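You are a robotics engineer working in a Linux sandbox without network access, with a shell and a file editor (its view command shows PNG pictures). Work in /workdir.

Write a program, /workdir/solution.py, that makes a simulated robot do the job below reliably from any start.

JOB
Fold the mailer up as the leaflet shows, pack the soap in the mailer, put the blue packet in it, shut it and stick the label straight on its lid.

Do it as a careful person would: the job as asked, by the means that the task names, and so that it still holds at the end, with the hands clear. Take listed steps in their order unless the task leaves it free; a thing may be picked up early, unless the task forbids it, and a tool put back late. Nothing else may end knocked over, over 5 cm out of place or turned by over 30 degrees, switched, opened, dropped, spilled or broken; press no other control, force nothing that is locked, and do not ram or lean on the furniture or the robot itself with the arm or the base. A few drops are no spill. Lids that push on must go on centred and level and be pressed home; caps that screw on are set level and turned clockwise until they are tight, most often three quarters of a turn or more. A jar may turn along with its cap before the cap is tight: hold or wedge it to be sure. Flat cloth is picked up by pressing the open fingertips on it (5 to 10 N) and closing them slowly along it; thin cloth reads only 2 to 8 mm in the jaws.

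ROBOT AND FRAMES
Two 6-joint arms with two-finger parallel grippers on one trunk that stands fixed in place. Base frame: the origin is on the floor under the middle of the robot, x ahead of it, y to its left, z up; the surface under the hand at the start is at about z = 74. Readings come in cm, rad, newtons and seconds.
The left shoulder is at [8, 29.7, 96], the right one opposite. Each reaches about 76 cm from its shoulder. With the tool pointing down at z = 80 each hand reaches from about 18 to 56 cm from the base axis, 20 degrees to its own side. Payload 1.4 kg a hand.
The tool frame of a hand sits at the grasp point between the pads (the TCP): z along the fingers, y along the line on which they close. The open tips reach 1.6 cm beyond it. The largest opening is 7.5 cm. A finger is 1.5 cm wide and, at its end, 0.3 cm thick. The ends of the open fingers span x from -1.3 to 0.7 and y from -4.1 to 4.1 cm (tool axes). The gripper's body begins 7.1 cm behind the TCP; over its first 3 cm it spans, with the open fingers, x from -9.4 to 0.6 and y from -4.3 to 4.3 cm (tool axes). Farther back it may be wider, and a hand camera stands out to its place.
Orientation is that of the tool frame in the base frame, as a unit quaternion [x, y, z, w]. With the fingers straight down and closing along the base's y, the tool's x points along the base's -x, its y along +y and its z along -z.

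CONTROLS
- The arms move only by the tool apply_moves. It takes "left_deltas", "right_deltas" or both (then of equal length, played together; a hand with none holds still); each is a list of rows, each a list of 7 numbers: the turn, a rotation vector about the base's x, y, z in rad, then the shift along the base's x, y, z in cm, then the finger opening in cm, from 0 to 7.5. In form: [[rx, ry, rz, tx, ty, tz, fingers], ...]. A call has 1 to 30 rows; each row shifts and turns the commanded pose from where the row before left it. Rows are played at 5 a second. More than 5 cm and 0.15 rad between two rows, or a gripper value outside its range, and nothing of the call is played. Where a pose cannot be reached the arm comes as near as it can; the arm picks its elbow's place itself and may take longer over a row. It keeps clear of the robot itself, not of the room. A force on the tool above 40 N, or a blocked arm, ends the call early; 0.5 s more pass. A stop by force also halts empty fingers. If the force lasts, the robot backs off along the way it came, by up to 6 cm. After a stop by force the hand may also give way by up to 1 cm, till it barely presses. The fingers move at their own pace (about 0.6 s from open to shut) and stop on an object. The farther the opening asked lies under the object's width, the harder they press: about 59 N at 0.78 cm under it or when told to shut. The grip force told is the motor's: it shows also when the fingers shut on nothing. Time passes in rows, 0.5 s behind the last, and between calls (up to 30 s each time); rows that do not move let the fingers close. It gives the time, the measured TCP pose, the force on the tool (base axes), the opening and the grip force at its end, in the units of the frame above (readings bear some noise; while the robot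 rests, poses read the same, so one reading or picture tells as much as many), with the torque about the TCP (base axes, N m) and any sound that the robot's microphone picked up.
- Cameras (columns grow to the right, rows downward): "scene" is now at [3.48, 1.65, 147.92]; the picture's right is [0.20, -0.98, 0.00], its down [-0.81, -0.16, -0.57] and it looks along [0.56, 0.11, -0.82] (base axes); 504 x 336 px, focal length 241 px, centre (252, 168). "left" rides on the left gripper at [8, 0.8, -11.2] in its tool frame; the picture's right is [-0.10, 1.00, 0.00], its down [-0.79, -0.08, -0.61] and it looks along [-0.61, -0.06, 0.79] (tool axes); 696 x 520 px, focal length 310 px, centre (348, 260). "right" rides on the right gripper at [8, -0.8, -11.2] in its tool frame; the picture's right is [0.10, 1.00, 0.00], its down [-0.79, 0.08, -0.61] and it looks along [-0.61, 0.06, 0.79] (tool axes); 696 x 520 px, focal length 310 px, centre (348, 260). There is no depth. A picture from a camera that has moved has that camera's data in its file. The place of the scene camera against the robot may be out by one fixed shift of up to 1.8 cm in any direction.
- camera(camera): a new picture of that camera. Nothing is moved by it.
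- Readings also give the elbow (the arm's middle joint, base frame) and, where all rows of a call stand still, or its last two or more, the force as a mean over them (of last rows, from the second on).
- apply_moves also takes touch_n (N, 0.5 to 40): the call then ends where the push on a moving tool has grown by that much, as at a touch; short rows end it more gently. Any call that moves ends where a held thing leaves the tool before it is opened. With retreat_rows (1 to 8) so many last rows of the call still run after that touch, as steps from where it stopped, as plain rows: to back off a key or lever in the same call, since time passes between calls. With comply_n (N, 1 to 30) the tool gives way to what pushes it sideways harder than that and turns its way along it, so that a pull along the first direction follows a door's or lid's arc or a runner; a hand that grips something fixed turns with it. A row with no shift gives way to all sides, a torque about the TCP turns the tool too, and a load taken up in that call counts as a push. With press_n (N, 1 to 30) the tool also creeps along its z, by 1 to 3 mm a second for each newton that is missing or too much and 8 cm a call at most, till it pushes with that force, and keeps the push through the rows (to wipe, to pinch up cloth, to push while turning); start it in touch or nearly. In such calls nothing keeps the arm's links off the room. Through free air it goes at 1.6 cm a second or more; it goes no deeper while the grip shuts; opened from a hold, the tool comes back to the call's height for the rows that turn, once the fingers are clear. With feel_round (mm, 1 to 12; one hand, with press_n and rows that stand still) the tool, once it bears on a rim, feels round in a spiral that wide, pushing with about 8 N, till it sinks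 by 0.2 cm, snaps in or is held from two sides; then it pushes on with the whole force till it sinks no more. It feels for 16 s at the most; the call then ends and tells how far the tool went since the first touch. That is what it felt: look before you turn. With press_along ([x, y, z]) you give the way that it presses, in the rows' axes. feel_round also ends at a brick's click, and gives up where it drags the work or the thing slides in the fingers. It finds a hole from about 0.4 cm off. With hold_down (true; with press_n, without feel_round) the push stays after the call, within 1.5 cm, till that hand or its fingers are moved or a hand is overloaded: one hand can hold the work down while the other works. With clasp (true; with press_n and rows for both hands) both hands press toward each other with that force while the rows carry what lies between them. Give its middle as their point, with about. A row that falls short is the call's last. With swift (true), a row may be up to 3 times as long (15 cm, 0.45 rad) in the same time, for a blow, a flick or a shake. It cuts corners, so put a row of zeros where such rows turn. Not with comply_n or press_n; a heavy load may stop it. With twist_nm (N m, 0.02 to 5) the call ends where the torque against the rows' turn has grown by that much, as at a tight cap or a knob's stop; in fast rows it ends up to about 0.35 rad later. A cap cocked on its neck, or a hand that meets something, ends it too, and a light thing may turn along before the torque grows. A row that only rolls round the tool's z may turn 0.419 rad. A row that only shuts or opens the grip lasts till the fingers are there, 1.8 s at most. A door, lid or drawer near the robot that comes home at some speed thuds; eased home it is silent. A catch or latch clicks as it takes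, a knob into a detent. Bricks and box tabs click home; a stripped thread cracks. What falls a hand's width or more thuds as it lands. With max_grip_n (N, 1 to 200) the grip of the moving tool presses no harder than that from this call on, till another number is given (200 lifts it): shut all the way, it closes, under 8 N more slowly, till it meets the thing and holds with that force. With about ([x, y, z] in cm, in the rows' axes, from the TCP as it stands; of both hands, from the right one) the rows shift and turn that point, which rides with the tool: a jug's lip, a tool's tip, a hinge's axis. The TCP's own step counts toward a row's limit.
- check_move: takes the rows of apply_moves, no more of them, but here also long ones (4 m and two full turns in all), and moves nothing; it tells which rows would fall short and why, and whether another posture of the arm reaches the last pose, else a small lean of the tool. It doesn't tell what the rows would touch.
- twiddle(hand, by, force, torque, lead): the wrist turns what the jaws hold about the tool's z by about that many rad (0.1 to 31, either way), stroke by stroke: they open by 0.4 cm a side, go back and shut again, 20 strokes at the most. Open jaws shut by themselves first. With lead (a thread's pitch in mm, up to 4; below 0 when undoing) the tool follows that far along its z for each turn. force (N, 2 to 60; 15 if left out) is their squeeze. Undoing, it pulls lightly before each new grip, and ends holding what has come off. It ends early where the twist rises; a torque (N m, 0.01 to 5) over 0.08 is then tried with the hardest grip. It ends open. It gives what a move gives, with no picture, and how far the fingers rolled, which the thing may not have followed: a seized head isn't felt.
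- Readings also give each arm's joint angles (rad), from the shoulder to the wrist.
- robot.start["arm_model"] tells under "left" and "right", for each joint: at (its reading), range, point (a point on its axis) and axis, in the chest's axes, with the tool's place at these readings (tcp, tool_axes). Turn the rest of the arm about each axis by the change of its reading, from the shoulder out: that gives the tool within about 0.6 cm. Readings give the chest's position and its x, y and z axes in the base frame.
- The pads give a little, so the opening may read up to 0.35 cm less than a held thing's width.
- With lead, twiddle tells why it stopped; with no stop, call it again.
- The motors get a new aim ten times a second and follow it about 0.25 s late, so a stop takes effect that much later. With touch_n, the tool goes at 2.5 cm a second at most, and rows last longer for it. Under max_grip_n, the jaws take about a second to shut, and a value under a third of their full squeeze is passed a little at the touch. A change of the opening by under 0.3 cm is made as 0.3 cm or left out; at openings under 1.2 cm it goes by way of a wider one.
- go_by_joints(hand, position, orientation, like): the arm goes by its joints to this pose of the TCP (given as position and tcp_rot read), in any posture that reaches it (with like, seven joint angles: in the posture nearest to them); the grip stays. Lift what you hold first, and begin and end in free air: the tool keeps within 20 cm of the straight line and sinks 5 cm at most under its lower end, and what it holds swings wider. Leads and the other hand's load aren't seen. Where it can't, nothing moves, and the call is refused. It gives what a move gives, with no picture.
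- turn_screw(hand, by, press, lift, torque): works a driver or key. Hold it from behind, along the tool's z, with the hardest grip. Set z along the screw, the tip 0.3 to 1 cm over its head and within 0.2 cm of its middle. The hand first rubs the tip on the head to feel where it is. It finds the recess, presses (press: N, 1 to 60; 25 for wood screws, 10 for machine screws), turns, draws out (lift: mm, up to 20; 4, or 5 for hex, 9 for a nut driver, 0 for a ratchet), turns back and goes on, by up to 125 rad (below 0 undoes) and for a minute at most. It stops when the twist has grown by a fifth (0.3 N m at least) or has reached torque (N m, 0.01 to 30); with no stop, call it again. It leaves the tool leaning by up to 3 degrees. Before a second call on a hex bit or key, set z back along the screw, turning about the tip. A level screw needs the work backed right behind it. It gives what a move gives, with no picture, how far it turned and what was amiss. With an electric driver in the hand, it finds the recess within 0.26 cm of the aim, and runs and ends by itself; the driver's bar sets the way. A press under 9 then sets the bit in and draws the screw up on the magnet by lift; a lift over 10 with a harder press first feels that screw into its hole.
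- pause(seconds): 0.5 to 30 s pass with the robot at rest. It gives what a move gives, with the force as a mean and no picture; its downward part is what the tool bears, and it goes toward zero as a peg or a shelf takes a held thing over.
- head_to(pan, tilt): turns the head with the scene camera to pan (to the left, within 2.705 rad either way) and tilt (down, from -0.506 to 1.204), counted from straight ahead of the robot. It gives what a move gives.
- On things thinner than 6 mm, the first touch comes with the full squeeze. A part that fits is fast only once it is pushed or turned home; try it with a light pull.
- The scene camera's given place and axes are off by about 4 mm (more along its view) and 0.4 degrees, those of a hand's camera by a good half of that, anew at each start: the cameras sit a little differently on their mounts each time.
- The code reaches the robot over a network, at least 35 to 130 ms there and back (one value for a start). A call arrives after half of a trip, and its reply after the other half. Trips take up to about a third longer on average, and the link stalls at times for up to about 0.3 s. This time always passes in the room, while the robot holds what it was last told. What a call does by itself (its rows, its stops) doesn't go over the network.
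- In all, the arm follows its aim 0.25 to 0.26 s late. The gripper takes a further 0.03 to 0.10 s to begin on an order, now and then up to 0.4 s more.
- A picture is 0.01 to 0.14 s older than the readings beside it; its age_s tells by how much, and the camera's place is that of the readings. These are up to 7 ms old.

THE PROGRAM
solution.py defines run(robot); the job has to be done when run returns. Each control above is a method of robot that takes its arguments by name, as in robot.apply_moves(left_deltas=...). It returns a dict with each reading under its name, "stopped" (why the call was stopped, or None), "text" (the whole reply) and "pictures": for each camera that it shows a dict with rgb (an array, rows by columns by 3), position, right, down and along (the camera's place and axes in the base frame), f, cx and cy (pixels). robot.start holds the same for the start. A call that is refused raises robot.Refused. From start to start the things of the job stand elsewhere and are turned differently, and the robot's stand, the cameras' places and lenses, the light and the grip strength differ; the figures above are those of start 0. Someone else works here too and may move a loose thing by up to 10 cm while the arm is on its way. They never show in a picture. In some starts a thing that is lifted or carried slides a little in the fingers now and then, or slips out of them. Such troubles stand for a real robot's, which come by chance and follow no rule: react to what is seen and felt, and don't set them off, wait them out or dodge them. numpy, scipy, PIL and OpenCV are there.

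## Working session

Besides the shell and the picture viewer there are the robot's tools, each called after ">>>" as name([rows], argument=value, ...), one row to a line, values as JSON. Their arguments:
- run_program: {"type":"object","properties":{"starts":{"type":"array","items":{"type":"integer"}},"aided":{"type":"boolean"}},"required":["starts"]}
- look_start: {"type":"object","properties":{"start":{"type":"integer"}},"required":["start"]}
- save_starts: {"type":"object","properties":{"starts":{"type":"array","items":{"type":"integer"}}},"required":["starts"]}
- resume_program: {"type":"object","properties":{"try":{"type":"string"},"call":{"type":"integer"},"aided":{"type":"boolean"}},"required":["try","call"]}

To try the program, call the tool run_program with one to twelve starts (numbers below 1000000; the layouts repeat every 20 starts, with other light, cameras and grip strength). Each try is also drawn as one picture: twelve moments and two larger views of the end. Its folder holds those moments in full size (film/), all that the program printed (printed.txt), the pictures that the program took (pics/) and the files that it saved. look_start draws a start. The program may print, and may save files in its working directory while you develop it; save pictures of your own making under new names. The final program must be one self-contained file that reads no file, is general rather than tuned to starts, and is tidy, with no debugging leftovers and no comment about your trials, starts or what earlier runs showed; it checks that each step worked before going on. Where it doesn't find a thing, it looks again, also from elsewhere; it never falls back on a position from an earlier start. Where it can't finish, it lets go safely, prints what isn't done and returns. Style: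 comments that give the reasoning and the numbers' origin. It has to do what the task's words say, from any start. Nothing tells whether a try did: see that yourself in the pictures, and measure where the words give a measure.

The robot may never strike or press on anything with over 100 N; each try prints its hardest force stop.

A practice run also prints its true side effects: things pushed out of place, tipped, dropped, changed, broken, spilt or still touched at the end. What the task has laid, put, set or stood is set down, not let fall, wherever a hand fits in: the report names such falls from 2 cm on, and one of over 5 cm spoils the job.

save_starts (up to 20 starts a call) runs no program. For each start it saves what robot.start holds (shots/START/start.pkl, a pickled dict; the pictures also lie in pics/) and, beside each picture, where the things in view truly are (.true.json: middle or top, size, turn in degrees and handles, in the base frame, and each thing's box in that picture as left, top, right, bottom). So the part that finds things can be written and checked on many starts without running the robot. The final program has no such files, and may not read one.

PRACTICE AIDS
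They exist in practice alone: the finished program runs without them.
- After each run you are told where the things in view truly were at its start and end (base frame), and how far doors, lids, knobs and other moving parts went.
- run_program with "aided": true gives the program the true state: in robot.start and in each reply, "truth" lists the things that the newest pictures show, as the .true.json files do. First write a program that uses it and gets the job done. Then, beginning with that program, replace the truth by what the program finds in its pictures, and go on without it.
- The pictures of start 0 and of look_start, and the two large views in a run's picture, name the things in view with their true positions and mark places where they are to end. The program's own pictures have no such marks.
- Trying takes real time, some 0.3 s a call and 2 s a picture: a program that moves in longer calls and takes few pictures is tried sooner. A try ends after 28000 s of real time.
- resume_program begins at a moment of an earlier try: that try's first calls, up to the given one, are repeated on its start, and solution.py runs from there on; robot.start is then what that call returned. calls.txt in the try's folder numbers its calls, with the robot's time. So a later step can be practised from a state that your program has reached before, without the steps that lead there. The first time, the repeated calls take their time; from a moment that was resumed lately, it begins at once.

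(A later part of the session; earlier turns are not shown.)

```bash
cd /workdir; cat dev/lib/e_rig.py
```

```text
# --------------------------------------------------------------------------- moving

def hand(x, y, z, yaw=0, lean=0, pitch=0, gap=0, tip=0.0, finger=0, up=0.0):
    """A (pose, gap) for the right hand that has a point of its fingers at x, y, z.

    Unturned, it points down, closes along x and has its camera toward -y. lean tilts the wrist
    along the closing line and pitch toward the camera. The point lies tip along the fingertips'
    edge and up over it: midway between the pads, or on that of finger +1 or -1.
    """
    T = shift(x, y, z) @ rz(yaw) @ ry(lean) @ rx(pitch) @ rz(90) @ DOWN
    return T @ shift(-tip, finger * gap / 2, up - TIP), gap


def moved(T, grip):
    return T @ grip[0], grip[1]


def drawn_back(grip, distance):
    return grip[0] @ shift(z=-distance), grip[1]


def mirrored(arm, T):
    """Poses are written for the right hand; the left takes their mirror image."""
    return T if arm.side < 0 else np.diag([-1, 1, 1, 1]) @ T @ np.diag([1, -1, 1, 1])


def placed(frame, arm, way):
    return [(None if T is None else frame @ mirrored(arm, T), gap) for T, gap in way]


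STAY = (None, None)
PANS = (0.1, 0.5, -0.35)    # the head's usual turn, and those for another look


class Rig:
    """The robot, moved and read in true (calibrated) coordinates."""

    def __init__(self, robot):
        self.robot = robot
        self.left, self.right = Arm("left", robot.start), Arm("right", robot.start)
        self.arms = self.left, self.right
        self.reply = robot.start
        self.scene_fix = np.eye(4)
        self.pan = None
        self.mailer = None          # the latest estimate of its state
        self.clicks = 0             # how many have been heard
        self.blocks = {}            # other things to keep clear of
        self.table = None           # the outline of the table top
        self.sites = {}             # where the mailer is to lie for each stage

    def note(self, reply):
        self.reply = reply
        self.clicks += reply["text"].count("click")
        for arm in self.arms:
            arm.take_reading(reply)
        return reply

    def steps(self, ways, speed):
        """For each arm, the (reading, gap) that it is to have after each row.

        The arms pass their (pose, gap) waypoints in step; None keeps what went before. speed is
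        in cm a second; a hand turns 3 degrees in the time that it goes 1 cm.
        """
        steps = {arm: [] for arm in ways}
        last = {arm: (arm.command, arm.gap_command) for arm in ways}
        for k in range(max(map(len, ways.values()))):
            legs, count = {}, 1
            for arm, way in ways.items():
                T, gap = way[k] if k < len(way) else (None, None)
                A, B = last[arm][0], last[arm][0] if T is None else arm.to_reading(T)
                last[arm] = B, last[arm][1] if gap is None else float(gap)
                legs[arm] = A, B
                d, w = map(np.linalg.norm, step_between(A, B))
                count = max(count, int(np.ceil(max(d / min(speed / 5, 4.0),
                                                   w / min(np.radians(3 * speed / 5), 0.13)))))
            for arm, (A, B) in legs.items():
                steps[arm] += [(blend(A, B, (i + 1) / count), last[arm][1]) for i in range(count)]
        return steps

    def follow(self, ways, speed=10.0, **options):
        """Play the waypoints. Returns why the robot stopped early, or None."""
        steps = self.steps(ways, speed)
        while any(steps.values()):
            for arm, ahead in steps.items():
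                starts = [arm.command] + [T for T, _ in ahead]
                options[arm.name + "_deltas"] = [
                    [*np.concatenate(step_between(A, B)[::-1]).tolist(), gap]
                    for A, (B, gap) in zip(starts, ahead[:30])]
            stopped = self.note(self.robot.apply_moves(**options))["stopped"]
            row = re.search(r"row (\d+)", stopped or "")
            played = max(int(row[1]), 1) if row else 30
            for arm in self.arms:
                if stopped and f"({arm.name} hand)" in stopped and arm not in steps:
                    steps[arm] = [(arm.command, arm.gap_command)] * len(steps[self.other(arm)])
            for arm, ahead in steps.items():
                arm.command, arm.gap_command = ahead[:played][-1]
                steps[arm] = ahead[played:]
                if stopped:
                    if steps[arm]:
                        steps[arm].insert(0, (blend(arm.reading, arm.command, 0.6), arm.gap_command))
                    arm.command = arm.reading.copy()
            # Card that slides off a pushing finger is reported as a held thing that got away.
            if stopped and "left the tool" not in stopped:
                return stopped
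        return None

    def go(self, arm, T=None, gap=None, speed=10.0, **options):
        return self.follow({arm: [(T, gap)]}, speed, **options)

    def feel(self, arm, T, force, speed):
        """Go toward T until the hand meets something. Returns whether it did.

        The joints' friction can pass for a touch, so only a second stop at the same place counts.
        """
        last = None
        for _ in range(8):
            if not self.go(arm, T, speed=speed, touch_n=force):
                return False
            if last is not None and np.linalg.norm(arm.reading[:3, 3] - last) < 0.15:
                break
            last = arm.reading[:3, 3]
        return True

    def push(self, arm, way, speed=8.0):
        """Follow the waypoints against a load, aiming ahead by what the soft wrist gives sideways."""
        for T, gap in way:
            for _ in range(4):
                give = at(inv(arm.here) @ arm.aim, FINGERTIP)[:2]
                if self.go(arm, T @ shift(*np.clip(give, -4, 4)), gap, speed):      # 4 cm are about 18 N
                    raise Failed(f"the {arm.name} hand was stopped")
                short = np.linalg.norm(at(arm.here, FINGERTIP) - at(T, FINGERTIP))
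                if short < 0.6:
                    break
            if short > 1.5:
                return False
        return True

    def settle(self, arm, T, within=0.08):
        """In free air: take out what friction and sag leave between the aim and the tool."""
        for _ in range(3):
            if np.linalg.norm(at(arm.here, FINGERTIP) - at(T, FINGERTIP)) < within:
                break
            arm.command = blend(arm.command, arm.reading, 0.7)
            self.go(arm, T)

    def swing(self, arm, T, gap=None, start=None):
        """Waypoints to T along which the joints turn evenly, and so stay within their ranges."""
        a = arm.joints(arm.command) if start is None else arm.motor_joints(start)
        b = arm.motor_joints(T)
        count = int(np.abs((b - a) * [1.2, 1.2, 1, 1, 1, 0.8]).max() / 0.1) + 1
        return [(arm.to_true(arm.frames(a + (b - a) * (k + 1) / count)[-1]), gap)
                for k in range(count)]

    def other(self, arm):
        return self.right if arm is self.left else self.left

    def gaps(self, arm, balls, mailer=None, others=None):
        """name -> each ball's distance from that part of the room.

        mailer and others (the other arm's balls) stand in for how these are now.
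        """
        other, mailer = self.other(arm), mailer or self.mailer
        if others is None:
            others = arm_balls(other, other.here, other.gap)
        gaps = {name: block.gaps(balls) for name, block in self.blocks.items()}
        gaps["table"] = balls[:, 2] - balls[:, 3] - TABLE
        # The robot holds a hand back when it comes within about 2 cm of the robot's own parts.
        gaps["trunk"] = TRUNK.gaps(balls) - 2.0
        gaps["arm"] = ball_gaps(balls, others) - 2.0
        if mailer is not None:
            gaps.update(panel_gaps(mailer, balls))
        return gaps

    def choose(self, arm, options, mailers=(), beside=()):
        """The way, out of (cost, way) options, that best keeps its distance and stays in reach.

        mailers are the mailer's states along the way (or, for one pose, while the hand stays
        there), and beside is the other arm's way. The fingertips are meant to touch.
        """
        other = self.other(arm)
        others = np.vstack([arm_balls(other, T, gap) for T, gap in beside or [(self.rest_pose(other), 0)]])
        mailers = list(mailers) or [self.mailer]
        best, chosen = -np.inf, None
        for cost, way in sorted(options, key=lambda option: option[0]):
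            room = min([2.0] + [10 * arm.slack(T) - 0.8 for T, _ in way])
            for k in range(max(len(way), len(mailers))):
                if room - cost <= best:
                    break
                balls = arm_balls(arm, *way[min(k, len(way) - 1)])
                for name, gap in self.gaps(arm, balls, mailers[min(k, len(mailers) - 1)], others).items():
                    room = min(room, (gap + TOUCHING if name in PANELS or name == "table" else gap).min())
            if room - cost > best and room > -0.6:
                best, chosen = room - cost, way
        if chosen is None:
            raise Failed(f"no room for the {arm.name} hand")
        return chosen

    def clearance(self, arm, balls):
        return min(gap.min() for gap in self.gaps(arm, balls).values())

    def route(self, arm, goal, gap):
        """Waypoints of a short way to goal that keeps clear of everything known."""
        start, gaps = arm.aim, {gap, arm.gap_command}

        def balls(T):
            return np.vstack([arm_balls(arm, T, g) for g in gaps] + [as_balls(at(T, arm.load))])

        for name, room in self.gaps(arm, arm_balls(arm, goal, gap)).items():
            if room.min() < -0.7:
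                raise Failed(f"the {name} is in the {arm.name} hand's way")
        ends = [(T[:3, 3], self.clearance(arm, balls(T))) for T in (start, goal)]

        def leg(A, B):
            """The waypoints, and by how much they come too near to something."""
            way = self.swing(arm, B, gap, A)
            last, worst = A, 0.0
            for T, _ in way:
                for P in (blend(last, T, 0.5), T):
                    wanted = min([2.0] + [room - 0.2 + 0.15 * np.linalg.norm(P[:3, 3] - p) for p, room in ends])
                    worst = max(worst, wanted - self.clearance(arm, balls(P)))
                if worst > 1:
                    break
                last = T
            return way, worst

        def stages(T, outward):
            """Poses over, beside and before T that the hand can go to straight."""
            found = [(T, [], 0.0)]
            for x, y, z in ((0, 0, 6), (0, 7, 3), (-5, 0, 5), (0, 0, 14), (0, 12, 10), (-7, 8, 8), (0, 0, 21),
                            (0, 20, 6), (-4, 14, 18)):
                S = shift(x, y * arm.side, z) @ T
                if arm.slack(S) > 0.02:
                    found.append((S, *(leg(T, S) if outward else leg(S, T))))
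            return [stage for stage in found if stage[2] <= 1]

        best = leg(start, goal)
        if best[1] > 0:
            arriving = stages(goal, False)
            pairs = [(a, b) for a in stages(start, True) for b in arriving][1:]
            pairs.sort(key=lambda pair: 30 * (pair[0][2] + pair[1][2]) + np.linalg.norm(
                np.diff([T[:3, 3] for T in (start, pair[0][0], pair[1][0], goal)], axis=0), axis=1).sum())
            for (A, first, miss_a), (B, last, miss_b) in pairs:
                if max(miss_a, miss_b) < best[1]:
                    middle, miss = leg(A, B)
                    if miss < best[1]:
                        best = first + middle + last, max(miss, miss_a, miss_b)
        if best[1] > 1:
            raise Failed(f"no free way for the {arm.name} hand")
        return best[0]

    def travel(self, arm, T, gap=None, speed=22.0):
        """Go through free air to T."""
        if arm.slack(T) < 0:
            raise Failed(f"a place is out of the {arm.name} hand's reach")
        gap = arm.gap_command if gap is None else gap
        try:
            way = self.route(arm, T, gap)
        except Failed:
            other = self.other(arm)
            if other.anchor is not None:
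                raise
            self.follow({other: self.route(other, self.rest_pose(other), other.gap_command)}, speed)
            way = self.route(arm, T, gap)
        if self.follow({arm: way}, speed):
            raise Failed(f"the {arm.name} hand was stopped on its way")
        if np.linalg.norm(arm.command[:3, 3] - arm.reading[:3, 3]) > 0.4:
            # Pressing, and rows that fall short, shift the robot's own count of the command.
            arm.command = arm.reading.copy()
            self.go(arm, T)

    def work_frame(self, arm):
        return self.mailer.frame if arm.anchor is None else arm.anchor

    def engage(self, arm):
        """From now on the hand is at work on the mailer as it now lies."""
        arm.anchor = self.mailer.frame

    def approach(self, arm, grip):
        """Travel to a pose given in the mailer's frame."""
        self.travel(arm, *placed(self.mailer.frame, arm, [grip])[0])

    def move(self, arm, way, speed=6.0, **options):
        """Play waypoints given in the mailer's frame."""
        if self.follow({arm: placed(self.work_frame(arm), arm, way)}, speed, **options):
            raise Failed(f"the {arm.name} hand was stopped")

    def pinch(self, arm, force, what):
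        """Shut the fingers on card."""
        self.move(arm, [(None, 0)] * 5, max_grip_n=force)
        if arm.gap < CARD / 2:
            raise Failed(f"the {what} was missed")

    def carry(self, arm, grip, site):
        """Take the mailer to a site by the hand that grips it."""
        other, mailer = self.other(arm), self.mailer.moved(site @ inv(arm.anchor) @ self.mailer.frame)
        gaps = self.gaps(other, arm_balls(other, other.here, other.gap), mailer,
                         arm_balls(arm, *placed(site, arm, [grip])[0]))
        if min(gap.min() for gap in gaps.values()) < 1:
            self.rest(other)
        self.mailer, arm.anchor = mailer, site
        self.move(arm, [grip], 8)
        if arm.gap < CARD / 2:
            raise Failed("the mailer slipped out of the fingers")

    def fingertip(self, arm, tip=0.0, finger=0):
        """Where a fingertip is, in the terms of hand()."""
        return at(mirrored(arm, inv(self.work_frame(arm)) @ arm.here), [tip, -finger * arm.gap / 2, TIP])

    def press(self, arm, force):
        """Press straight down, and go on pressing while the other hand works."""
        self.follow({arm: [STAY] * 6}, press_n=force, press_along=[0, 0, -1], hold_down=True)
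        self.engage(arm)

    def lift_off(self, arm, height=3.0):
        self.go(arm, shift(z=height) @ arm.aim)
        arm.command, arm.anchor = arm.reading.copy(), None

    def rest(self, arm):
        if not alike(arm.here, self.rest_pose(arm), 4, 15):
            self.travel(arm, self.rest_pose(arm))

    def wait(self, seconds=0.5):
        self.note(self.robot.pause(seconds=seconds))

    def view(self, picture, camera):
        view = View(picture, camera, self.mailer.frame[:3, 3] if self.mailer else (40, 0, TABLE))
        if self.table is not None:
            view.keep_to(self.table)
        return view

    def look(self, arm):
        picture = self.robot.camera(camera=arm.name)["pictures"][arm.name]
        reading = camera_pose(picture) @ inv(arm.mount)
        view = self.view(picture, arm.camera_at(reading))
        view.reading = reading
        return view

    def overview(self, pan=PANS[0]):
        if pan != self.pan:
            self.note(self.robot.head_to(pan=pan, tilt=1.05))
            self.pan = pan
        picture = self.robot.camera(camera="scene")["pictures"]["scene"]
        return self.view(picture, camera_pose(picture) @ self.scene_fix)

    def expect(self, angles):
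        self.mailer = self.mailer.changed(angles)

    def see(self, loose=(), guesses=({},)):
        """Look where the mailer is now, and how the creases named in loose stand.

        guesses are the ways in which it may differ from what is expected; the best fit counts.
        """
        spreads = {"x": 1.0, "y": 1.0, "yaw": 4.0, **dict.fromkeys(loose, 6.0)}
        views = [self.overview()]
        for arm in self.arms:
            x, y, z = at(inv(arm.camera_at(arm.reading)), self.mailer.frame[:3, 3])
            # A hand that presses hard bends its camera off the place that is read.
            if np.hypot(x, y) < 1.1 * z < 50 and np.linalg.norm(arm.force) < 15:
                views.append(self.look(arm))
        fits = [fit_mailer(views, self.mailer.changed(guess), spreads) for guess in guesses]
        if min(misfit(views[0], fit) for fit in fits) > 0.06:       # it may have been moved
            fits += [fit_mailer(views, search_mailer(views[0], self.mailer.changed(guess)), spreads)
                     for guess in guesses]
        # The first guess is the likeliest; another has to fit better by 3 square cm.
        best = fits[np.argmax([agreement(views, fit) + 3 * (k % len(guesses) == 0) for k, fit in enumerate(fits)])]
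        if misfit(views[0], best) > 0.25:
            raise Failed("the mailer does not look as it should")
        self.mailer = best
        return best

    def rest_pose(self, arm):
        """High and to the side: clear of the table's things and of the scene camera's view."""
        return shift(22, 52 * arm.side, 96) @ rz(50 * arm.side) @ DOWN


# --------------------------------------------------------------------------- calibration

def looking(arm, R, eye):
    """The tool's pose, turned as R, that has its camera at eye."""
    return shift(*eye - at(R, arm.mount[:3, 3])) @ R


def calibration_poses(arm, target, count):
    """Tool poses whose camera looks at the target, with wrist postures as unlike as can be."""
    rng = np.random.default_rng(0)
    options = []
    for _ in range(1500):
        R = rz(rng.uniform(-180, 180)) @ rx(rng.uniform(-35, 35)) @ ry(rng.uniform(-35, 25)) @ DOWN
        sight = R[:3, :3] @ unit([-0.4, 0, 0.92])       # the middle of what the fingers leave free
        T = looking(arm, R, target - rng.uniform(22, 32) * sight)
        hand = at(T, [[0, 0, 0], [10, 0, -12], [-9, 0, -8], [-4, 0, -20]])
        # Over the label feeder, and short of the leaflet that stands behind the blank.
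        if T[2, 3] > TABLE + 11 and hand[:, 0].max() < 54 and hand[:, 0].min() > 20 \
                and sight[2] < -0.65 and arm.slack(T) > 0.2:
            options.append(T)
    if len(options) < count:
        raise Failed("the mailer lies out of the hands' reach")
    postures = np.array([arm.joints(T) * [1.5, 1, 1, 1.5, 1.5, 0.7] for T in options])
    chosen = [int(np.argmax([T[2, 3] - 10 * T[2, 2] for T in options]))]
    while len(chosen) < count:
        chosen.append(int(np.linalg.norm(postures[:, None] - postures[chosen], axis=2).min(1).argmax()))
    return [options[k] for k in sorted(chosen, key=lambda k: postures[k, 5])]


def fit_errors(arms, shots, mailer):
    """Fit the arms' errors and the blank's place to camera poses measured against the blank.

    Each shot is (arm, tool reading, camera pose in the blank's frame, weights). Returns the
    blank and how badly each shot fits.
    """
    def unpack(v):
        errors = {arm: v[3 + 15 * k:18 + 15 * k] * Arm.SPREAD for k, arm in enumerate(arms)}
        return errors, Mailer(mailer["x"] + 3 * v[0], mailer["y"] + 3 * v[1], mailer["yaw"] + 3 * v[2])

    def misses(v):
        errors, blank = unpack(v)
        rows = []
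        for arm, reading, camera, weights in shots:
            d, w = step_between(np.eye(4), inv(blank.frame @ camera) @ arm.camera_at(reading, errors[arm]))
            rows.append(weights @ np.r_[d, np.degrees(w)])
        return np.array(rows)

    v = np.concatenate([np.zeros(3)] + [arm.error / Arm.SPREAD for arm in arms])
    v = least_squares(lambda v: np.r_[misses(v).ravel(), v], v, max_nfev=5).x
    errors, blank = unpack(v)
    for arm in arms:
        arm.error = errors[arm]
    return blank, np.sqrt((misses(v) ** 2).mean(1))


def sight_blank(rig):
    """A view from the head, and the flat blank as that view has it."""
    for pan in PANS:
        scene = rig.overview(pan)
        scene.keep_to(table_outline(scene))
        blank = find_blank(scene)
        if blank is not None:
            return scene, fit_mailer([scene], blank, dict(x=1, y=1, yaw=3))
    raise Failed("no flat mailer is in sight")


def calibrate(rig):
    """Find the flat blank and use it as a target to learn where hands and cameras truly are."""
    rig.scene_fix = np.eye(4)
    for arm in rig.arms:
        arm.error = np.zeros(15)
    rig.follow({arm: rig.swing(arm, rig.rest_pose(arm), 0) for arm in rig.arms}, 22)
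    scene, first = sight_blank(rig)
    blank, shots = first, []
    for arm in rig.arms:
        for T in calibration_poses(arm, at(blank.frame, [0, 4, 0]), 7):
            rig.follow({arm: rig.swing(arm, T) + [STAY] * 2}, 22)
            view = rig.look(arm)
            weights = locate_camera(view, blank, (40, 25, 12, 5, 3))
            if weights is not None:
                shots.append((arm, view.reading, inv(blank.frame) @ view.camera, weights))
                if sum(shot[0] is arm for shot in shots) == 1:
                    blank, _ = fit_errors(rig.arms, shots, blank)
        rig.follow({arm: rig.swing(arm, rig.rest_pose(arm))}, 22)
    if not alike(sight_blank(rig)[1].frame, first.frame, 0.3, 1):
        raise Failed("the blank was moved during the calibration")
    blank, misses = fit_errors(rig.arms, shots, blank)
    while misses.max() > 3:         # three times what the arm's own scatter explains
        del shots[misses.argmax()]
        blank, misses = fit_errors(rig.arms, shots, blank)
    if any(sum(shot[0] is arm for shot in shots) < 4 for arm in rig.arms):
        raise Failed("the hands' cameras did not see the blank well")
    told = scene.camera
    locate_camera(scene, blank, (8, 4, 3))
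    rig.scene_fix = inv(told) @ scene.camera
    return blank
```

```bash
cd /workdir; cat dev/lib/d_room.py dev/lib/d_things.py; cat dev/dry.py; cat dev/ed.py; cat dev/rs
```

```text
# --------------------------------------------------------------------------- keeping clear

HEEL, TOE = -0.85, 0.7      # a fingertip's corners along the tool's x; the toe is on the camera's side


def _hand_balls():
    """Balls (x, y, z, radius, finger) that fill the shut hand, in the tool's frame."""
    balls = []
    for h in (0.2, 0.7, 1.3, 2.0, 2.8, 3.7, 4.7, 5.9, 7.2):        # height over the fingertips
        r = (0.27 + 0.28 * h) / 2
        back = np.interp(h, [0, 1, 3, 5, 8.7], [HEEL, -1.2, -3.0, -5.5, -9.4])
        for x in np.linspace(back + r, TOE - r, int((TOE - back) / (r + 0.35)) + 1):
            balls += [(x, side * r, TIP - h, r, side) for side in (1, -1)]
    balls += [(x, y, -8.6, 1.7, 0) for x in np.linspace(-8, -0.8, 4) for y in np.linspace(-2.9, 2.9, 4)]
    balls += [(-4.4, 0, z, 3.5, 0) for z in (-11.5, -14, -16.6)]                      # motor
    balls += [(x, 0, -13, 1.1, 0) for x in (0, 2, 4, 6)] + [(8.6, 0, -12.2, 2.3, 0)]    # camera
    return np.array(balls)


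HAND_BALLS = _hand_balls()
LINK_RADII = [3.5] * 2 + [4.3] * 8      # the wrist's motor, which juts out, and the forearm
# How much of the usual 2 cm margin each ball is let off, as the fingers taper toward the work.
TOUCHING = np.r_[np.clip(2.2 - 0.25 * (TIP - HAND_BALLS[:, 2]), 0, 2), np.zeros(len(LINK_RADII))]


def arm_balls(arm, T, gap):
    """Balls (x, y, z, radius) that fill the hand and the forearm with the tool at T."""
    hand = HAND_BALLS[:, :3] + np.outer(HAND_BALLS[:, 4], [0, gap / 2, 0])
    _, elbow, wrist, knuckle, _ = arm.frames(arm.joints(T))
    links = at(knuckle, [(-7, 0, 0), (-4, 0, 0), (0, 0, -arm.WRIST / 2)]), np.linspace(wrist[:3, 3], elbow[:3, 3], 7)
    return np.c_[np.vstack([at(T, hand), *links]), np.r_[HAND_BALLS[:, 3], LINK_RADII]]


def _panel_sides():
    """For each panel, the lines (normal, offset) round its convex hull."""
    sides = {}
    for name, (_, _, outline) in PANELS.items():
        hull = cv2.convexHull(outline.astype(np.float32))[:, 0]
        normals = unit((np.roll(hull, -1, 0) - hull)[:, ::-1] * [1, -1])
        sides[name] = normals, (normals * hull).sum(1)
    return sides


PANEL_SIDES = _panel_sides()


def panel_gaps(mailer, balls):
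    """name -> each ball's distance from that panel."""
    gaps = {}
    for name, T in mailer.placements().items():
        p = at(inv(T), balls[..., :3])
        normals, offsets = PANEL_SIDES[name]
        beside = np.maximum((p[..., :2] @ normals.T - offsets).max(-1), 0)
        gaps[name] = np.hypot(beside, np.maximum(np.abs(p[..., 2] - CARD / 2) - CARD / 2, 0)) - balls[..., 3]
    return gaps


class Block:
    """A box given by the pose of the middle of its underside, and its size."""

    def __init__(self, frame, size):
        self.frame, self.size = frame, np.array(size, float)

    def corners(self):
        foot = rectangle(self.size)
        return at(self.frame, np.vstack([foot, foot + self.size[2] * UP]))

    def gaps(self, balls):
        p = at(inv(self.frame), balls[..., :3]) - [0, 0, self.size[2] / 2]
        beyond = np.abs(p) - self.size / 2
        return np.linalg.norm(np.maximum(beyond, 0), axis=-1) + np.minimum(beyond.max(-1), 0) - balls[..., 3]


TRUNK = Block(shift(6, 0, 83.3), (20, 80, 6))       # the plate that carries the arms


def ball_gaps(balls, others):
    return (cdist(balls[:, :3], others[:, :3]) - others[:, 3]).min(1) - balls[:, 3]


# --------------------------------------------------------------------------- the other things
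# Sizes as measured in top views.

SIZES = {"soap": (8.5, 5.2, 1.9), "packet": (6.0, 4.2, 1.7), "feeder": (12.0, 11.8, 7.5)}
LABEL = (5.0, 7.5)
FEEDER_FROM_LABEL = shift(y=4.56)       # the label's barcode end juts out 2.4 cm over the feeder


def rim_pattern(size, step, within, without):
    """+1 on a strip inside a rectangle's edge, -1 on a strip outside it."""
    grid = stencil(np.hypot(*size[:2]) / 2 + 1.5 * without, step)
    inner, edge, outer = (grid.draw(rectangle(size, grow - step / 2)) for grow in (-within, 0, without))
    return 2 * edge - inner - outer


def find_rectangle(top_view, size, grid, yaws):
    """Match a rectangle to the votes that top_view(grid) gives: roughly first, then finely."""
    _, (x, y, yaw) = match(top_view(grid), grid, rim_pattern(size, grid.step, 0.7, 1.2), yaws)
    grid = Grid((x, y), (7.5, 7.5), 0.07)
    score, place = match(top_view(grid), grid, rim_pattern(size, grid.step, 0.45, 0.6), yaw + np.arange(-7, 7.1, 0.5))
    return score, on_table(*place)


def find_goods(view, name, grid=TABLE_MAP, base=0.0, feeder=None):
    """The pose of the soap or the packet, lying at the given height over the table, or None.

    Given the feeder, the white label on it is not taken for the soap.
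    """
    top = TABLE + base + SIZES[name][2]
    # Print and glare on the packet are pale, so pale counts as packet where blue is next to it.
    span = 2 * int(1.5 * view.f / (view.camera[2, 3] - top)) + 1
    bluish = cv2.blur(view.blue.astype(np.float32), (span, span)) > 0.04
    mask = (view.blue | view.pale & bluish if name == "packet" else view.pale & ~bluish).astype(np.uint8)
    if feeder is not None:
        mask[view.within(feeder.corners())] = 0
    mask = cv2.morphologyEx(mask, cv2.MORPH_CLOSE, np.ones((span, span)))      # fills the soap's green panel

    def votes(grid):
        seen = view.top_view(mask, grid, top)
        if name == "packet":        # its sides are blue too; only its footprint is covered at both heights
            seen = np.minimum(seen, view.top_view(mask, grid, TABLE + base))
        return 2 * seen - 1

    score, place = find_rectangle(votes, SIZES[name], grid, range(0, 180, 6))
    view.score = score
    return shift(z=base) @ place if score > 0.42 else None


def find_feeder(view):
    """The feeder's rough pose: a dark square with the white label on its edge."""
    votes = view.top_view(1.0 * (view.pale & (view.light > 0.2)) - view.dark, TABLE_MAP, TABLE + SIZES["feeder"][2])
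    grid = stencil(13, TABLE_MAP.step)
    label, top = grid.draw(rectangle(LABEL, -0.3)), grid.draw(at(FEEDER_FROM_LABEL, rectangle(SIZES["feeder"], -0.3)))
    score, place = match(votes, TABLE_MAP, label - top * (1 - label), range(-180, 180, 6))
    view.score = score
    return on_table(*place) @ FEEDER_FROM_LABEL if score > 0.55 else None


def find_label(view, near, height):
    """The pose, at table height, of the label that lies at the given height near a known pose."""
    def votes(grid):
        # It is the brightest thing about: split halfway between it and what lies round it.
        light = view.top_view(np.exp(view.light) * ~(view.table | view.card), grid, TABLE + height)
        return np.clip(4 * light / max(np.percentile(light, 98), 1.0) - 2.6, -1, 1)

    score, place = find_rectangle(votes, LABEL, Grid(near[:2, 3], (10, 10), 0.2), yaw_of(near) + np.arange(-30, 31, 5))
    view.score = score
    return place if score > 0.5 else None


def table_outline(view):
    """The outline of the table top, as far as it is in view."""
    top = cv2.morphologyEx(view.top_view(view.table, TABLE_MAP, TABLE), cv2.MORPH_OPEN, np.ones((7, 7)))
    return cv2.convexHull(TABLE_MAP.xy[top > 0.5].astype(np.float32))[:, 0]


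def find_clutter(view, mailer, known):
    """Blocks round whatever else is on the table."""
    hidden = view.cover(mailer)
    for block in known:
        hidden[view.within(block.corners())] = 1
    other = view.top_view(~view.table & (cv2.dilate(hidden, np.ones((7, 7))) == 0), TABLE_MAP, TABLE)
    other = cv2.morphologyEx(other * TABLE_MAP.draw(table_outline(view)), cv2.MORPH_OPEN, np.ones((7, 7)))
    count, parts = cv2.connectedComponents((other > 0.5).astype(np.uint8))
    pale = view.top_view(view.pale, TABLE_MAP, TABLE)
    blocks = []
    for part in range(1, count):
        hull = cv2.convexHull(TABLE_MAP.xy[parts == part].astype(np.float32))
        corners = cv2.approxPolyDP(hull, 0.6, True)[:, 0]
        # A tall thing's image leans away from the camera; its foot is the side toward the robot.
        foot = min(np.roll(corners, -1, 0) - corners, key=lambda side: side[1])
        turned = rz(np.degrees(np.arctan2(foot[1], foot[0])))
        p = TABLE_MAP.xy[parts == part] @ turned[:2, :2]
        near, depth = p[:, 1].min(), np.ptp(p[:, 1])
        lean, height = 0, 6                                     # folded washing and the like
        if pale[parts == part].mean() > 0.5 and np.ptp(p[:, 0]) > 20:
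            lean, height, p = 18, 30, p[p[:, 1] < near + 2.5]   # the leaflet, no wider than its foot
        frame = turned @ shift((p[:, 0].min() + p[:, 0].max()) / 2, near, TABLE) @ rx(-lean) @ shift(y=depth / 2)
        blocks.append(Block(frame, (np.ptp(p[:, 0]), depth, height)))
    return blocks


"""dry.py layouts... : whole job with a fake robot; uses runs/*/keep_1.pkl of that layout if there is one"""
import sys,glob,json,pickle,time
sys.path.insert(0,'/workdir')
import solution as S
from solution import *
def things(s):
    o={}
    for f in glob.glob(f'/workdir/shots/{s}/pics/*.true.json'):
        for t in json.load(open(f))['things']: o[t['name']]=t
    return o
SD=set_down; DN=draw_near
class Ref(Exception): pass
class Fake:
    Refused=Ref
    def __init__(s,start): s.start=start; s.t=0
    def bind(s,rig): s.rig=rig; s.P={a.name:a.command.copy() for a in rig.arms}; s.g={a.name:a.gap_command for a in rig.arms}
    def reply(s,stop=None):
        stack=[f.name for f in S.traceback.extract_stack()]
        r=dict(text='heard: click' if 'lock_side' in stack else '',stopped=stop,time=round(s.t))
        for n,T in s.P.items(): r.update({n+'_tcp_rot':Rotation.from_matrix(T[:3,:3]).as_quat(),n+'_position':T[:3,3].copy(),n+'_ft_force':[0,0,0],n+'_finger_gap':max(s.g[n],s.width if n=='left' else .3,.9*('lock_side' in stack))})
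        return r
    width=.3
    def pause(s,seconds): s.t+=seconds; return s.reply()
    def apply_moves(s,**k):
        for a in s.rig.arms:
            for r in k.get(a.name+'_deltas',[]):
                assert np.linalg.norm(r[:3])<.15 and np.linalg.norm(r[3:6])<5 and 0<=r[6]<=7.5
                T=s.P[a.name]; s.P[a.name]=pose(cv2.Rodrigues(np.array(r[:3],float))[0]@T[:3,:3],T[:3,3]+r[3:6]); s.g[a.name]=r[6]
        s.t+=.6+.2*max(len(k.get(n+'_deltas',[])) for n in('left','right')); return s.reply()
def setup(s):
    robot=Fake(pickle.load(open(f'/workdir/shots/{s}/start.pkl','rb'))); th=things(s)
    W={n:on_table(*th[k]['centre'][:2],th[k]['yaw']) for n,k in(('soap','soap'),('packet','blue packet'),('label','label'))}; W['feeder']=W['label']@FEEDER_FROM_LABEL
    ks=[f for f in sorted(glob.glob('/workdir/runs/*/keep_1.pkl')) if int(f.split('start')[1].split('/')[0])%20==s]
    if ks: rig=restore(robot,ks[-1])
    else:
        rig=Rig(Spy(robot)); rig.mailer=Mailer(*th['mailer']['centre'][:2],th['mailer']['yaw']); rig.table=np.float32([[20,-50],[80,-50],[80,80],[20,80]])
        rig.blocks={n:Block(W[n],SIZES[n]) for n in SIZES}; rig.blocks['leaflet']=Block(on_table(max(72,rig.mailer['x']+30),0,0),(8,36,27))
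        for a in rig.arms: a.command=a.reading=rig.rest_pose(a); a.gap=a.gap_command=0
    robot.bind(rig)
    def see(r,loose=(),guesses=({},)): r.expect(guesses[int('rock' in guesses[0] and r.mailer['front']>60)]); return r.mailer
    class V: camera=np.eye(4)
    def feel(r,arm,T,force,speed):
        fn=sys._getframe(1).f_code.co_name
        r.go(arm,shift(z=dict(lift_lid=.7,fold_front=2.2,pick_up=0,set_down=.5).get(fn,1.2))@T); return fn!='pick_up'
    def look_for(r,n): r.blocks[n]=Block(W[n],SIZES[n])
    def find_goods(v,n,*a,**k): robot.width=GOODS[n][2]; return W[n]
    def set_down(r,n,goal,h,f=SD):
        c=at(goal,r.left.load); W[n]=on_table(*c.mean(0)[:2],np.degrees(np.arctan2(*(c[0]-c[1])[1::-1]))); f(r,n,goal,h); robot.width=.3
        if sys._getframe(1).f_code.co_name!='pack': print('   aside',n,W[n][:2,3].round())
        return True
    def draw_near(r,n,p): W[n]=DN(r,n,p); print('   drawn',n); return W[n]
    S.draw_near=draw_near; Rig.see=see; Rig.look=Rig.overview=lambda *a:V(); Rig.feel=feel
    S.look_for=look_for; S.find_goods=find_goods; S.find_label=lambda v,near,h:near; S.set_down=set_down
    S.is_packed=lambda r,v,n: alike(W[n],r.mailer.frame,7,999)
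    return rig
if __name__=='__main__':
  S.DRY=2 if '-v' in sys.argv else 1
  for s in [int(a) for a in sys.argv[1:] if a!='-v']:
    t0=time.time(); rig=setup(s)
    rig.sites={name:choose_site(rig,*stage) for name,stage in stages(rig).items()}
    print('LAYOUT',s,f'{time.time()-t0:.0f}s',*[f'{n}={T[0,3]:.0f},{T[1,3]:.0f},{yaw_of(T):.0f}' for n,T in rig.sites.items()])
    for name,step in STEPS[1:]:
        if not attempt(rig,name,step): break
    print('   end',rig.reply['time'],f'cpu {time.time()-t0:.0f}s')
L='/workdir/dev/lib/'
import glob
def _f(f): return glob.glob(L+f+'*.py')[0] if '/' not in f else f
def sub(f,a,b,n=1):
    f=_f(f); s=open(f).read(); assert a in s,(f,a); open(f,'w').write(s.replace(a,b) if n==0 else s.replace(a,b,n))
def between(f,a,b,new):
    """replace from marker a up to (not including) marker b (None: end)"""
    f=_f(f); s=open(f).read(); i=s.index(a); j=len(s) if b is None else s.index(b,i+1); open(f,'w').write(s[:i]+new+s[j:])
#!/usr/bin/env python3
"""rs RUN:START:K ... ["py line" ...]: build for resuming; prints try and call"""
import sys,re,pickle,subprocess
fs=[];ls=[]
for a in sys.argv[1:]:
    if re.fullmatch(r'\d+:\d+:\w+',a):
        r,s,k=a.split(':'); f=f'/workdir/runs/{int(r):03d}_start{s}/keep_{k}.pkl'; fs.append(f); print(f'{int(r):03d}_start{s}',pickle.load(open(f,'rb'))['n'])
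    else: ls.append(a)
subprocess.run(['/workdir/dev/mk.sh',f'RESUME={fs}',*ls])
```

```bash
cd /workdir; cat dev/dbg.py dev/vv.py dev/x1.py; cat dev/sm dev/lg
```

```text
# ======== DEBUG ========
import pickle, os, time, sys, traceback
np.set_printoptions(precision=2,suppress=True,linewidth=220)
TIPS=False; DRY=False; RESUME=None; UNTIL=99; LAST={}; SEEN=set(); PATCH=None
def log(*a):
    a=[round(float(x),2) if isinstance(x,(float,np.floating)) else x for x in a]
    if DRY: return print(*a) if '!!' in str(a[0]) or DRY>1 else None
    with open('log.txt','a') as f: print(*a,file=f)
TN={'front wall':'front','back wall':'back','lid':'lid','tuck flap':'tuck'}
for _s,_t in(('right','+'),('left','-')):
    for _a,_b in(('front ear','front ear'),('back ear','back ear'),('lid wing','wing'),('outer wall','side'),('wall top','rim'),('inner wall','inner')): TN[_s+' '+_a]=_b+_t
def truth(reply):
    o={}; piv={}
    for t in reply.get('truth',[]):
        if t['name']=='mailer': o.update(x=t['centre'][0],y=t['centre'][1],yaw=t['yaw'],tilt=t['tilt'],z=round(t['centre'][2]-74.15,2))
        elif t['name'][7:] in TN: o[TN[t['name'][7:]]]=t['now']; piv[TN[t['name'][7:]]]=t['pivot']
    if 'x' in o and len(piv)>3 and o['tilt']<2:
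        pl=Mailer(0,0,0).changed({k:o[k] for k in piv}).placements(); A=[[0,0]]; B=[[o['x'],o['y']]]
        for k,p in piv.items():
            par,h,_=PANELS[k]; q=par; ok=True
            while q!='floor': ok&=q in piv; q=PANELS[q][0]
            if ok: A.append(at(pl[par],h[:3,3]+[0,15.435 if 'wing' in k else 7.8 if 'back ear' in k else -7.8 if 'front ear' in k else 0,0])[:2]); B.append(p[:2])
        A=np.array(A)@[1,1j]; B=np.array(B)@[1,1j]; r=np.sum((B-B.mean())*np.conj(A-A.mean()))+150*np.exp(1j*np.radians(o['yaw'])); r/=abs(r); c=B.mean()-r*A.mean()
        o.update(x=c.real,y=c.imag,yaw=np.degrees(np.angle(r)))
    return o
def ab(k): return k.replace('front ear','fe').replace('back ear','be')
def fmt(st): return ' '.join(f'{ab(k)}={v:.1f}' if k in('x','y','z','yaw') else f'{ab(k)}={v:.0f}' for k,v in sorted(st.items(),key=lambda kv:(kv[0] not in('x','y','yaw'),kv[0])) if abs(v)>(0.25 if k=='z' else 2.5) or k in('x','y'))
def where(skip=('follow','go','move','travel','approach','push','feel','settle','see','look','overview','<lambda>','rep','where','carry','pinch','press','lift_off','rest','choose','wait')):
    f=sys._getframe(1); via=''
    while f.f_code.co_name in skip: via=f.f_code.co_name; f=f.f_back
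    return f'{f.f_code.co_name}:{f.f_lineno-f.f_code.co_firstlineno} {via}'
def others(reply):
    return {t['name'].replace('blue ','').replace('label f','f'):(*t['centre'],t['yaw'],t['tilt']) for t in reply.get('truth') or [] if t['name'] in('soap','blue packet','label','label feeder')}
def changes(L):
    t=truth(L); c={k:v for k,v in t.items() if abs(v-LAST.get(k,0))>(0.35 if k in'xyz' else 1.9)}; LAST.update(c)
    o={k:v for k,v in others(L).items() if np.abs((np.array(v)-LAST.get(k,0))*[1,1,1,.15,.1]).max()>0.35}; LAST.update(o)
    return [f'{ab(k)}={v:.1f}' if k in'xyz' else f'{ab(k)}={v:.0f}' for k,v in c.items()]+[k+'='+','.join(f'{x:g}' for x in v) for k,v in o.items()]
def rep(rig,*arms):
    L=rig.reply; s=''
    if 'push' in where() and not DRY and TIPS:
        s+=' tip'+','.join(f'{x:.1f}' for x in rig.fingertip(arms[0]))+' hold'+','.join(f'{x:.1f}' for x in rig.fingertip(rig.other(arms[0])))
        s+=''.join(' piv'+','.join(f'{x:.1f}' for x in at(inv(arms[0].anchor),t['pivot'])) for t in L.get('truth',[]) if t['name']=='mailer tuck flap')
    for a in arms:
        d,w=step_between(a.command,a.reading); s+=' '+a.name[0].upper()
        if np.abs(d).max()>0.35: s+=' e'+','.join(f'{x:.1f}' for x in d)
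        if np.abs(a.force).max()>3.5: s+=' F'+','.join(f'{x:.0f}' for x in a.force)
        if abs(a.gap-a.gap_command)>0.12: s+=f' g{a.gap}'
    log(f"{L.get('time'):.0f} {where()}{s} |",*changes(L))
class Spy:
    def __init__(s,robot,n=0): s._r=robot; s.start=robot.start; s.Refused=robot.Refused; s.n=n; s.cam={}
    def __getattr__(s,k):
        f=getattr(s._r,k)
        def g(**kw):
            s.n+=1; r=f(**kw)
            if k=='camera': s.cam=r
            for l in r['text'].split('\n'):
                if l and not l.startswith(('left_','right_','left ','right ','time','chest','head')) and k!='camera' and 'changed by as much' not in l:
                    key=re.sub(r'[\d.]+','',l)[:60]; log('   TEXT',l[:70] if key in SEEN else l[:260]); SEEN.add(key)
            return r
        return g
def keep(rig,k):
    d={a:b for a,b in rig.__dict__.items() if a not in('robot','left','right','arms','mailer','blocks','reply')}
    pickle.dump(dict(n=rig.robot.n,d=d,ms=rig.mailer and rig.mailer.state,blocks={k:(b.frame,b.size) for k,b in rig.blocks.items()},reply={k:v for k,v in rig.reply.items() if k!='pictures'},arms={a.name:dict(a.__dict__) for a in rig.arms}),open(f'keep_{k}.pkl','wb'))
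def restore(robot,path):
    d=pickle.load(open(path,'rb'))
    rig=Rig.__new__(Rig); rig.__dict__.update(d['d']); rig.robot=Spy(robot,d['n']); rig.reply=d['reply']; rig.mailer=Mailer(0,0,0).changed(d['ms']) if d['ms'] else None; rig.blocks={k:Block(*v) for k,v in d['blocks'].items()}
    rig.left,rig.right=rig.arms=Arm.__new__(Arm),Arm.__new__(Arm)
    for a,n in zip(rig.arms,('left','right')): a.__dict__.update(d['arms'][n])
    for k,b in rig.blocks.items():
        if b.size[2]==27: rig.blocks[k]=Block(b.frame@shift(y=-b.size[1]/2)@rx(-18)@shift(y=b.size[1]/2),(*b.size[:2],30))
    return rig
def near(rig,arm,T,gap,n=3,skip=()):
    g=rig.gaps(arm,arm_balls(arm,T,gap)); B=np.vstack([HAND_BALLS,np.full((10,5),-30)])
    return f'slack {arm.slack(T):.2f} '+' '.join(f"{ab(k)}:{g[k].min():.1f}@{B[g[k].argmin(),0]:.0f},{TIP-B[g[k].argmin(),2]:.0f}" for k in sorted(g,key=lambda k:g[k].min()) [:n+len(skip)] if k not in skip)
_R={k:getattr(Rig,k) for k in('follow','see','look','overview','wait')}
def follow(s,ways,speed=10.0,**o):
    for arm,way in ways.items():
        worst=(9,'')
        for T,g in way:
            if T is None: continue
            g=arm.gap_command if g is None else g
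            G=s.gaps(arm,arm_balls(arm,T,g)); G['table']=G['table'][len(HAND_BALLS)-24:]; G['trunk']=G['trunk']+.5; G['arm']=G['arm']+1
            for k in G:
                if k not in PANELS and not(k=='arm' and len(ways)>1): worst=min(worst,(G[k].min(),k))
            worst=min(worst,(10*arm.slack(T),'slack'))
        if worst[0]<0: log(f'   !! {arm.name} {worst[1]} {worst[0]:.1f}',where())
    r=_R['follow'](s,ways,speed,**o); rep(s,*ways); return r
def wait(s,seconds=.5): _R['wait'](s,seconds); rep(s)
def store(rig,v,tag):
    pickle.dump(dict(png=cv2.imencode('.png',v.rgb.astype(np.uint8))[1],camera=v.camera,f=v.f,cx=v.centre[0]+.5,cy=v.centre[1]+.5,truth=rig.robot.cam.get('truth'),ms=rig.mailer and rig.mailer.state,table=rig.table,where=where(('store','look','overview','see','<lambda>'))),open(f'view_{rig.robot.n:03d}_{tag}.pkl','wb'))
    VIEWS.append((v,rig.robot.cam,f'{rig.robot.n}{tag[0]}')); return v
VIEWS=[]
def look(s,arm): return store(s,_R['look'](s,arm),arm.name)
def overview(s,pan=PANS[0]): return store(s,_R['overview'](s,pan),'scene')
def see(s,loose=(),guesses=({},)):
    VIEWS.clear(); t0=time.process_time()
    try: return _R['see'](s,loose,guesses)
    finally:
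        pickle.dump(([v[2] for v in VIEWS],list(loose),list(guesses),s.mailer.state,where()),open('sees.pkl','ab'))
        t=truth(VIEWS[0][1]); t['rock']=t.get('tilt',0); m=s.mailer
        keys=['x','y','yaw',*dict.fromkeys([*loose,*(k for g in guesses for k in g)])]
        log(f'   SEE {where()[:-4]}',','.join(v[2] for v in VIEWS),*[f'{ab(k)}={m[k]:.{int(k in "xy")}f}'+(f'({wrap(m[k]-t[k]):+.{int(k in ("x","y","yaw"))}f})' if k in t and 'x' in t else '') for k in keys],f'mis={misfit(VIEWS[0][0],m):.3f} {time.process_time()-t0:.0f}s |',*changes(VIEWS[0][1]))
for _f in(follow,see,look,overview,wait): setattr(Rig,_f.__name__,_f)
def _found(f):
    def g(view,*a,**k):
        r=f(view,*a,**k); log('   FIND',f.__name__[5:],a[0] if a and isinstance(a[0],str) else '',VIEWS[-1][2] if VIEWS else '',getattr(view,'score',0),None if r is None else np.round([r[0,3],r[1,3],yaw_of(r)],1),'|',*(changes(VIEWS[-1][1]) if VIEWS else ())); return r
    return g
def attempt(rig,name,step):
    k=[n for n,_ in STEPS].index(name)
    for t in range(1 if DRY else TRIES):
        if not DRY: keep(rig,f'{k}'+'bcdefg'[:t][-1:])
        log(f'STEP {k} {name} call {rig.robot.n} t={rig.reply["time"]:.0f} real={time.time()-T0:.0f}')
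        try:
            step(rig); log('DONE',fmt({a:b for a,b in LAST.items() if np.isscalar(b)})); return True
        except (Failed,rig.robot.Refused) as why:
            log('!! TROUBLE',k,why,[f'{f.name}' for f in traceback.extract_tb(sys.exc_info()[2])[1:]],fmt({a:b for a,b in LAST.items() if np.isscalar(b)}))
            let_go(rig)
    return False
TRIES=3; T0=time.time()
def run(robot):
    global find_goods,find_label,find_feeder,T0
    T0=time.time(); find_goods,find_label,find_feeder=map(_found,(find_goods,find_label,find_feeder))
    try:
        global RESUME
        if isinstance(RESUME,list):
            def far(f):
                r=pickle.load(open(f,'rb'))['reply']; return sum(np.abs(np.array(r[k])-robot.start[k]).sum() for k in('left_position','right_position'))+.3*abs(r['time']-robot.start['time'])
            RESUME=min(RESUME,key=far); log('RESUME',RESUME,far(RESUME))
        rig=restore(robot,RESUME) if RESUME else Rig(Spy(robot)); k0=int(re.search(r'keep_(\d+)',RESUME)[1]) if RESUME else 0
        if PATCH: PATCH(rig)
        for k,(name,step) in enumerate(STEPS):
            if k0<=k<=UNTIL:
                if not attempt(rig,name,step): return log('GAVE UP')
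                if k==0: log('SITES',*[f'{n}={T[0,3]:.0f},{T[1,3]:.0f},{yaw_of(T):.0f}' for n,T in rig.sites.items()]); log('BLOCKS',*[f'{n}={b.frame[0,3]:.0f},{b.frame[1,3]:.0f},{yaw_of(b.frame):.0f}/'+'x'.join(f'{x:.0f}' for x in b.size) for n,b in rig.blocks.items()])
                if k==UNTIL: keep(rig,k+1); log('UNTIL call',rig.robot.n)
        log('END',rig.reply['time'],'real',round(time.time()-T0))
    except Exception: log('!! CRASH',''.join(traceback.format_exc().splitlines(True)[-8:]))
import sys;sys.path.insert(0,'/workdir')
from solution import *
import glob
from PIL import Image
def rd(start,run=None): return sorted(glob.glob(f'/workdir/runs/{run:03d}_start{start}' if run else f'/workdir/runs/*_start{start}'))[-1]
def lv(start,n,run=None): return lf(glob.glob(f'{rd(start,run)}/view_{n:03d}_*')[0])
def lf(f):
    d=pickle.load(open(f,'rb'))
    if 'png' in d: d['rgb']=cv2.imdecode(d['png'],1)
    v=View(d,d['camera'],(d['ms']['x'],d['ms']['y'],74) if d.get('ms') else (40,0,74)); v.truth=truth(dict(truth=d['truth'] or [])); v.things={t['name']:t for t in d['truth'] or []}; v.file=f; v.where=d.get('where')
    v.m=Mailer(0,0,0).changed(d['ms']) if d.get('ms') else None
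    if d.get('table') is not None: v.keep_to(d['table'])
    return v
def sv(im,n='a'): Image.fromarray(np.clip(im,0,255).astype(np.uint8)).save(f'/workdir/v/{n}.png')
def drawn(v,m=None,size=440,half=24,masks=False):
    im=v.rgb.copy(); m=m or v.m
    if masks: im=0.5*im+127*np.dstack([v.card|v.pale,v.table|v.pale,v.blue|v.pale])
    if 'scene' in v.file and m is not None and half:
        c=v.pixels(m.frame[:3,3]+[3,0,4]); r=half*v.f/np.linalg.norm(v.camera[:3,3]-m.frame[:3,3]); k=size/2/r; o=np.array([size/2,size*3/8])-k*c
    else: k=size/im.shape[1]; o=np.zeros(2)
    im=cv2.warpAffine(im,np.array([[k,0,o[0]],[0,k,o[1]]]),(size,size*3//4),flags=cv2.INTER_CUBIC).clip(0,255).astype(np.uint8)
    v.to=lambda p:(16*(k*v.pixels(p)+o)).clip(-3e4,3e4).astype(np.int32)
    return im
def lines(v,im,m,col=(0,255,255)):
    for name,T in m.placements().items(): cv2.polylines(im,[v.to(at(T,facing(PANELS[name][2],T,v.camera)))],True,col,1,cv2.LINE_AA,4)
    return im
def tile(ims,cols=3,n='a'):
    ims=list(ims)+[0*ims[0]]*(-len(ims)%cols if len(ims)>cols else 0); sv(np.vstack([np.hstack(ims[k:k+cols]) for k in range(0,len(ims),cols)]),n)
if __name__=='__main__':
    # vv.py START[:RUN] n n ... [m] [l] [sSIZE] [cCOLS]
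    s,*r=map(int,sys.argv[1].split(':')); ims=[]; A=sys.argv[2:]; opt=lambda c,d:next((int(a[1:]) for a in A if a[0]==c),d)
    for n in [int(a) for a in A if a.isdigit()]:
        v=lv(s,n,*r); im=drawn(v,size=opt('s',440),half=opt('h',24),masks='m' in A)
        if 'l' in A: lines(v,im,v.m)
        if 'scene' not in v.file: im=np.ascontiguousarray(im[::-1,::-1])
        cv2.putText(im,str(n),(2,14),0,.5,(255,255,0),1); ims.append(im)
    tile(ims,opt('c',3))
def xlift(rig):
    left,right=rig.arms
    slide_blank(rig)
    rig.approach(left, scoop(0.7, 3)); rig.engage(left)
    hold(rig, right, [(3, 0.5), (5, 0)], 7, 30,[scoop(0, 0), scoop(0, 0, 34)] + [scoop(0, 0, angle, True) for angle in (30, 50, 70)], [65])
    rig.see(); rig.engage(left)
    global rep
    rep=lambda *a:None
    for name,comp,dz,lean,speed,pitch,walk in XV:
        def sc(out,z,angle=0,p=pitch):
            edge = shift(*arc(7.72, WALL_Y, 17.75, angle)) @ shift(z=-CARD / 2)
            return moved(edge, hand(out, 0, z, 4, lean, p, 5, HEEL, 1))
        def st():
            t=truth(rig.reply); P=folded({k:t.get(k,0) for k in('back','lid','tuck')})['tuck']; tip=rig.fingertip(left,HEEL,1)-[0,0,z]
            return f"b{t.get('back',0):.0f}:{0.3-at(inv(P),tip)[2]:.2f},{tip[0]-7.72:.2f}"
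        rig.move(left, [sc(0.7, 0.6)]); rig.settle(left, placed(left.anchor, left, [sc(0.7, 0.6)])[0][0])
        rig.feel(left, shift(z=-1.3) @ left.aim, 4, 0.7); z = rig.fingertip(left, HEEL, 1)[2]; F=left.force[2]
        rig.move(left, [sc(0.7, z + min(dz,0.03)), sc(0.05, z + min(dz,0.03))],1.5); o=[st()]
        rig.move(left, [sc(-comp, z + dz)], 1.5); o+=[st(),f'F{np.linalg.norm(left.force[:2]):.0f},{left.force[2]:.0f}']
        for a in (3,9,19):
            rig.move(left,[sc(-comp,z+dz,a,pitch+walk*a/19)],speed); o+=[st()]
        rig.wait(2); o+=[st()]
        log('X',name,f'z={z:.2f} F{F:.0f}',*o,f"yaw{truth(rig.reply)['yaw']:.1f}")
        rig.move(left,[sc(0,z,17),sc(1.5,z,17),sc(1.5,1)],5)
STEPS=STEPS[:2]+(('x',xlift),)
#!/bin/bash
# sm [run]: troubles of each start of a run
cd /workdir; r=${1:-$(ls runs | tail -1 | cut -c1-3)}
for d in runs/$(printf %03d $((10#$r)))_*; do echo "== $d"; grep -E '^ *!!|^END|^GAVE|^UNTIL|^Trouble|^Not done' $d/log.txt | uniq | cut -c1-${2:-200}; done
#!/usr/bin/env python3
"""lg START [steps a-b] [width] [run]: log of the last run on that start"""
import sys,glob,re
a=sys.argv[1:]; d=sorted(glob.glob(f'/workdir/runs/{int(a[3]):03d}_start{a[0]}' if len(a)>3 else f'/workdir/runs/*_start{a[0]}'))[-1]
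r=[int(x) for x in (a[1].rstrip('f') if len(a)>1 else '0-99').split('-')]; w=int(a[2]) if len(a)>2 else 170; k=-1; seen=set()
for l in open(d+'/log.txt'):
    if l.startswith('STEP'):
        k=int(l.split()[1])
        if k in seen and len(a)>1 and a[1].endswith('f'): k=-1
        seen.add(k)
    l=l.rstrip()
    if r[0]<=k<=r[-1] and not re.fullmatch(r'\d+ \S+ \w*( [LR])* \|',l): print(l[:w])
```

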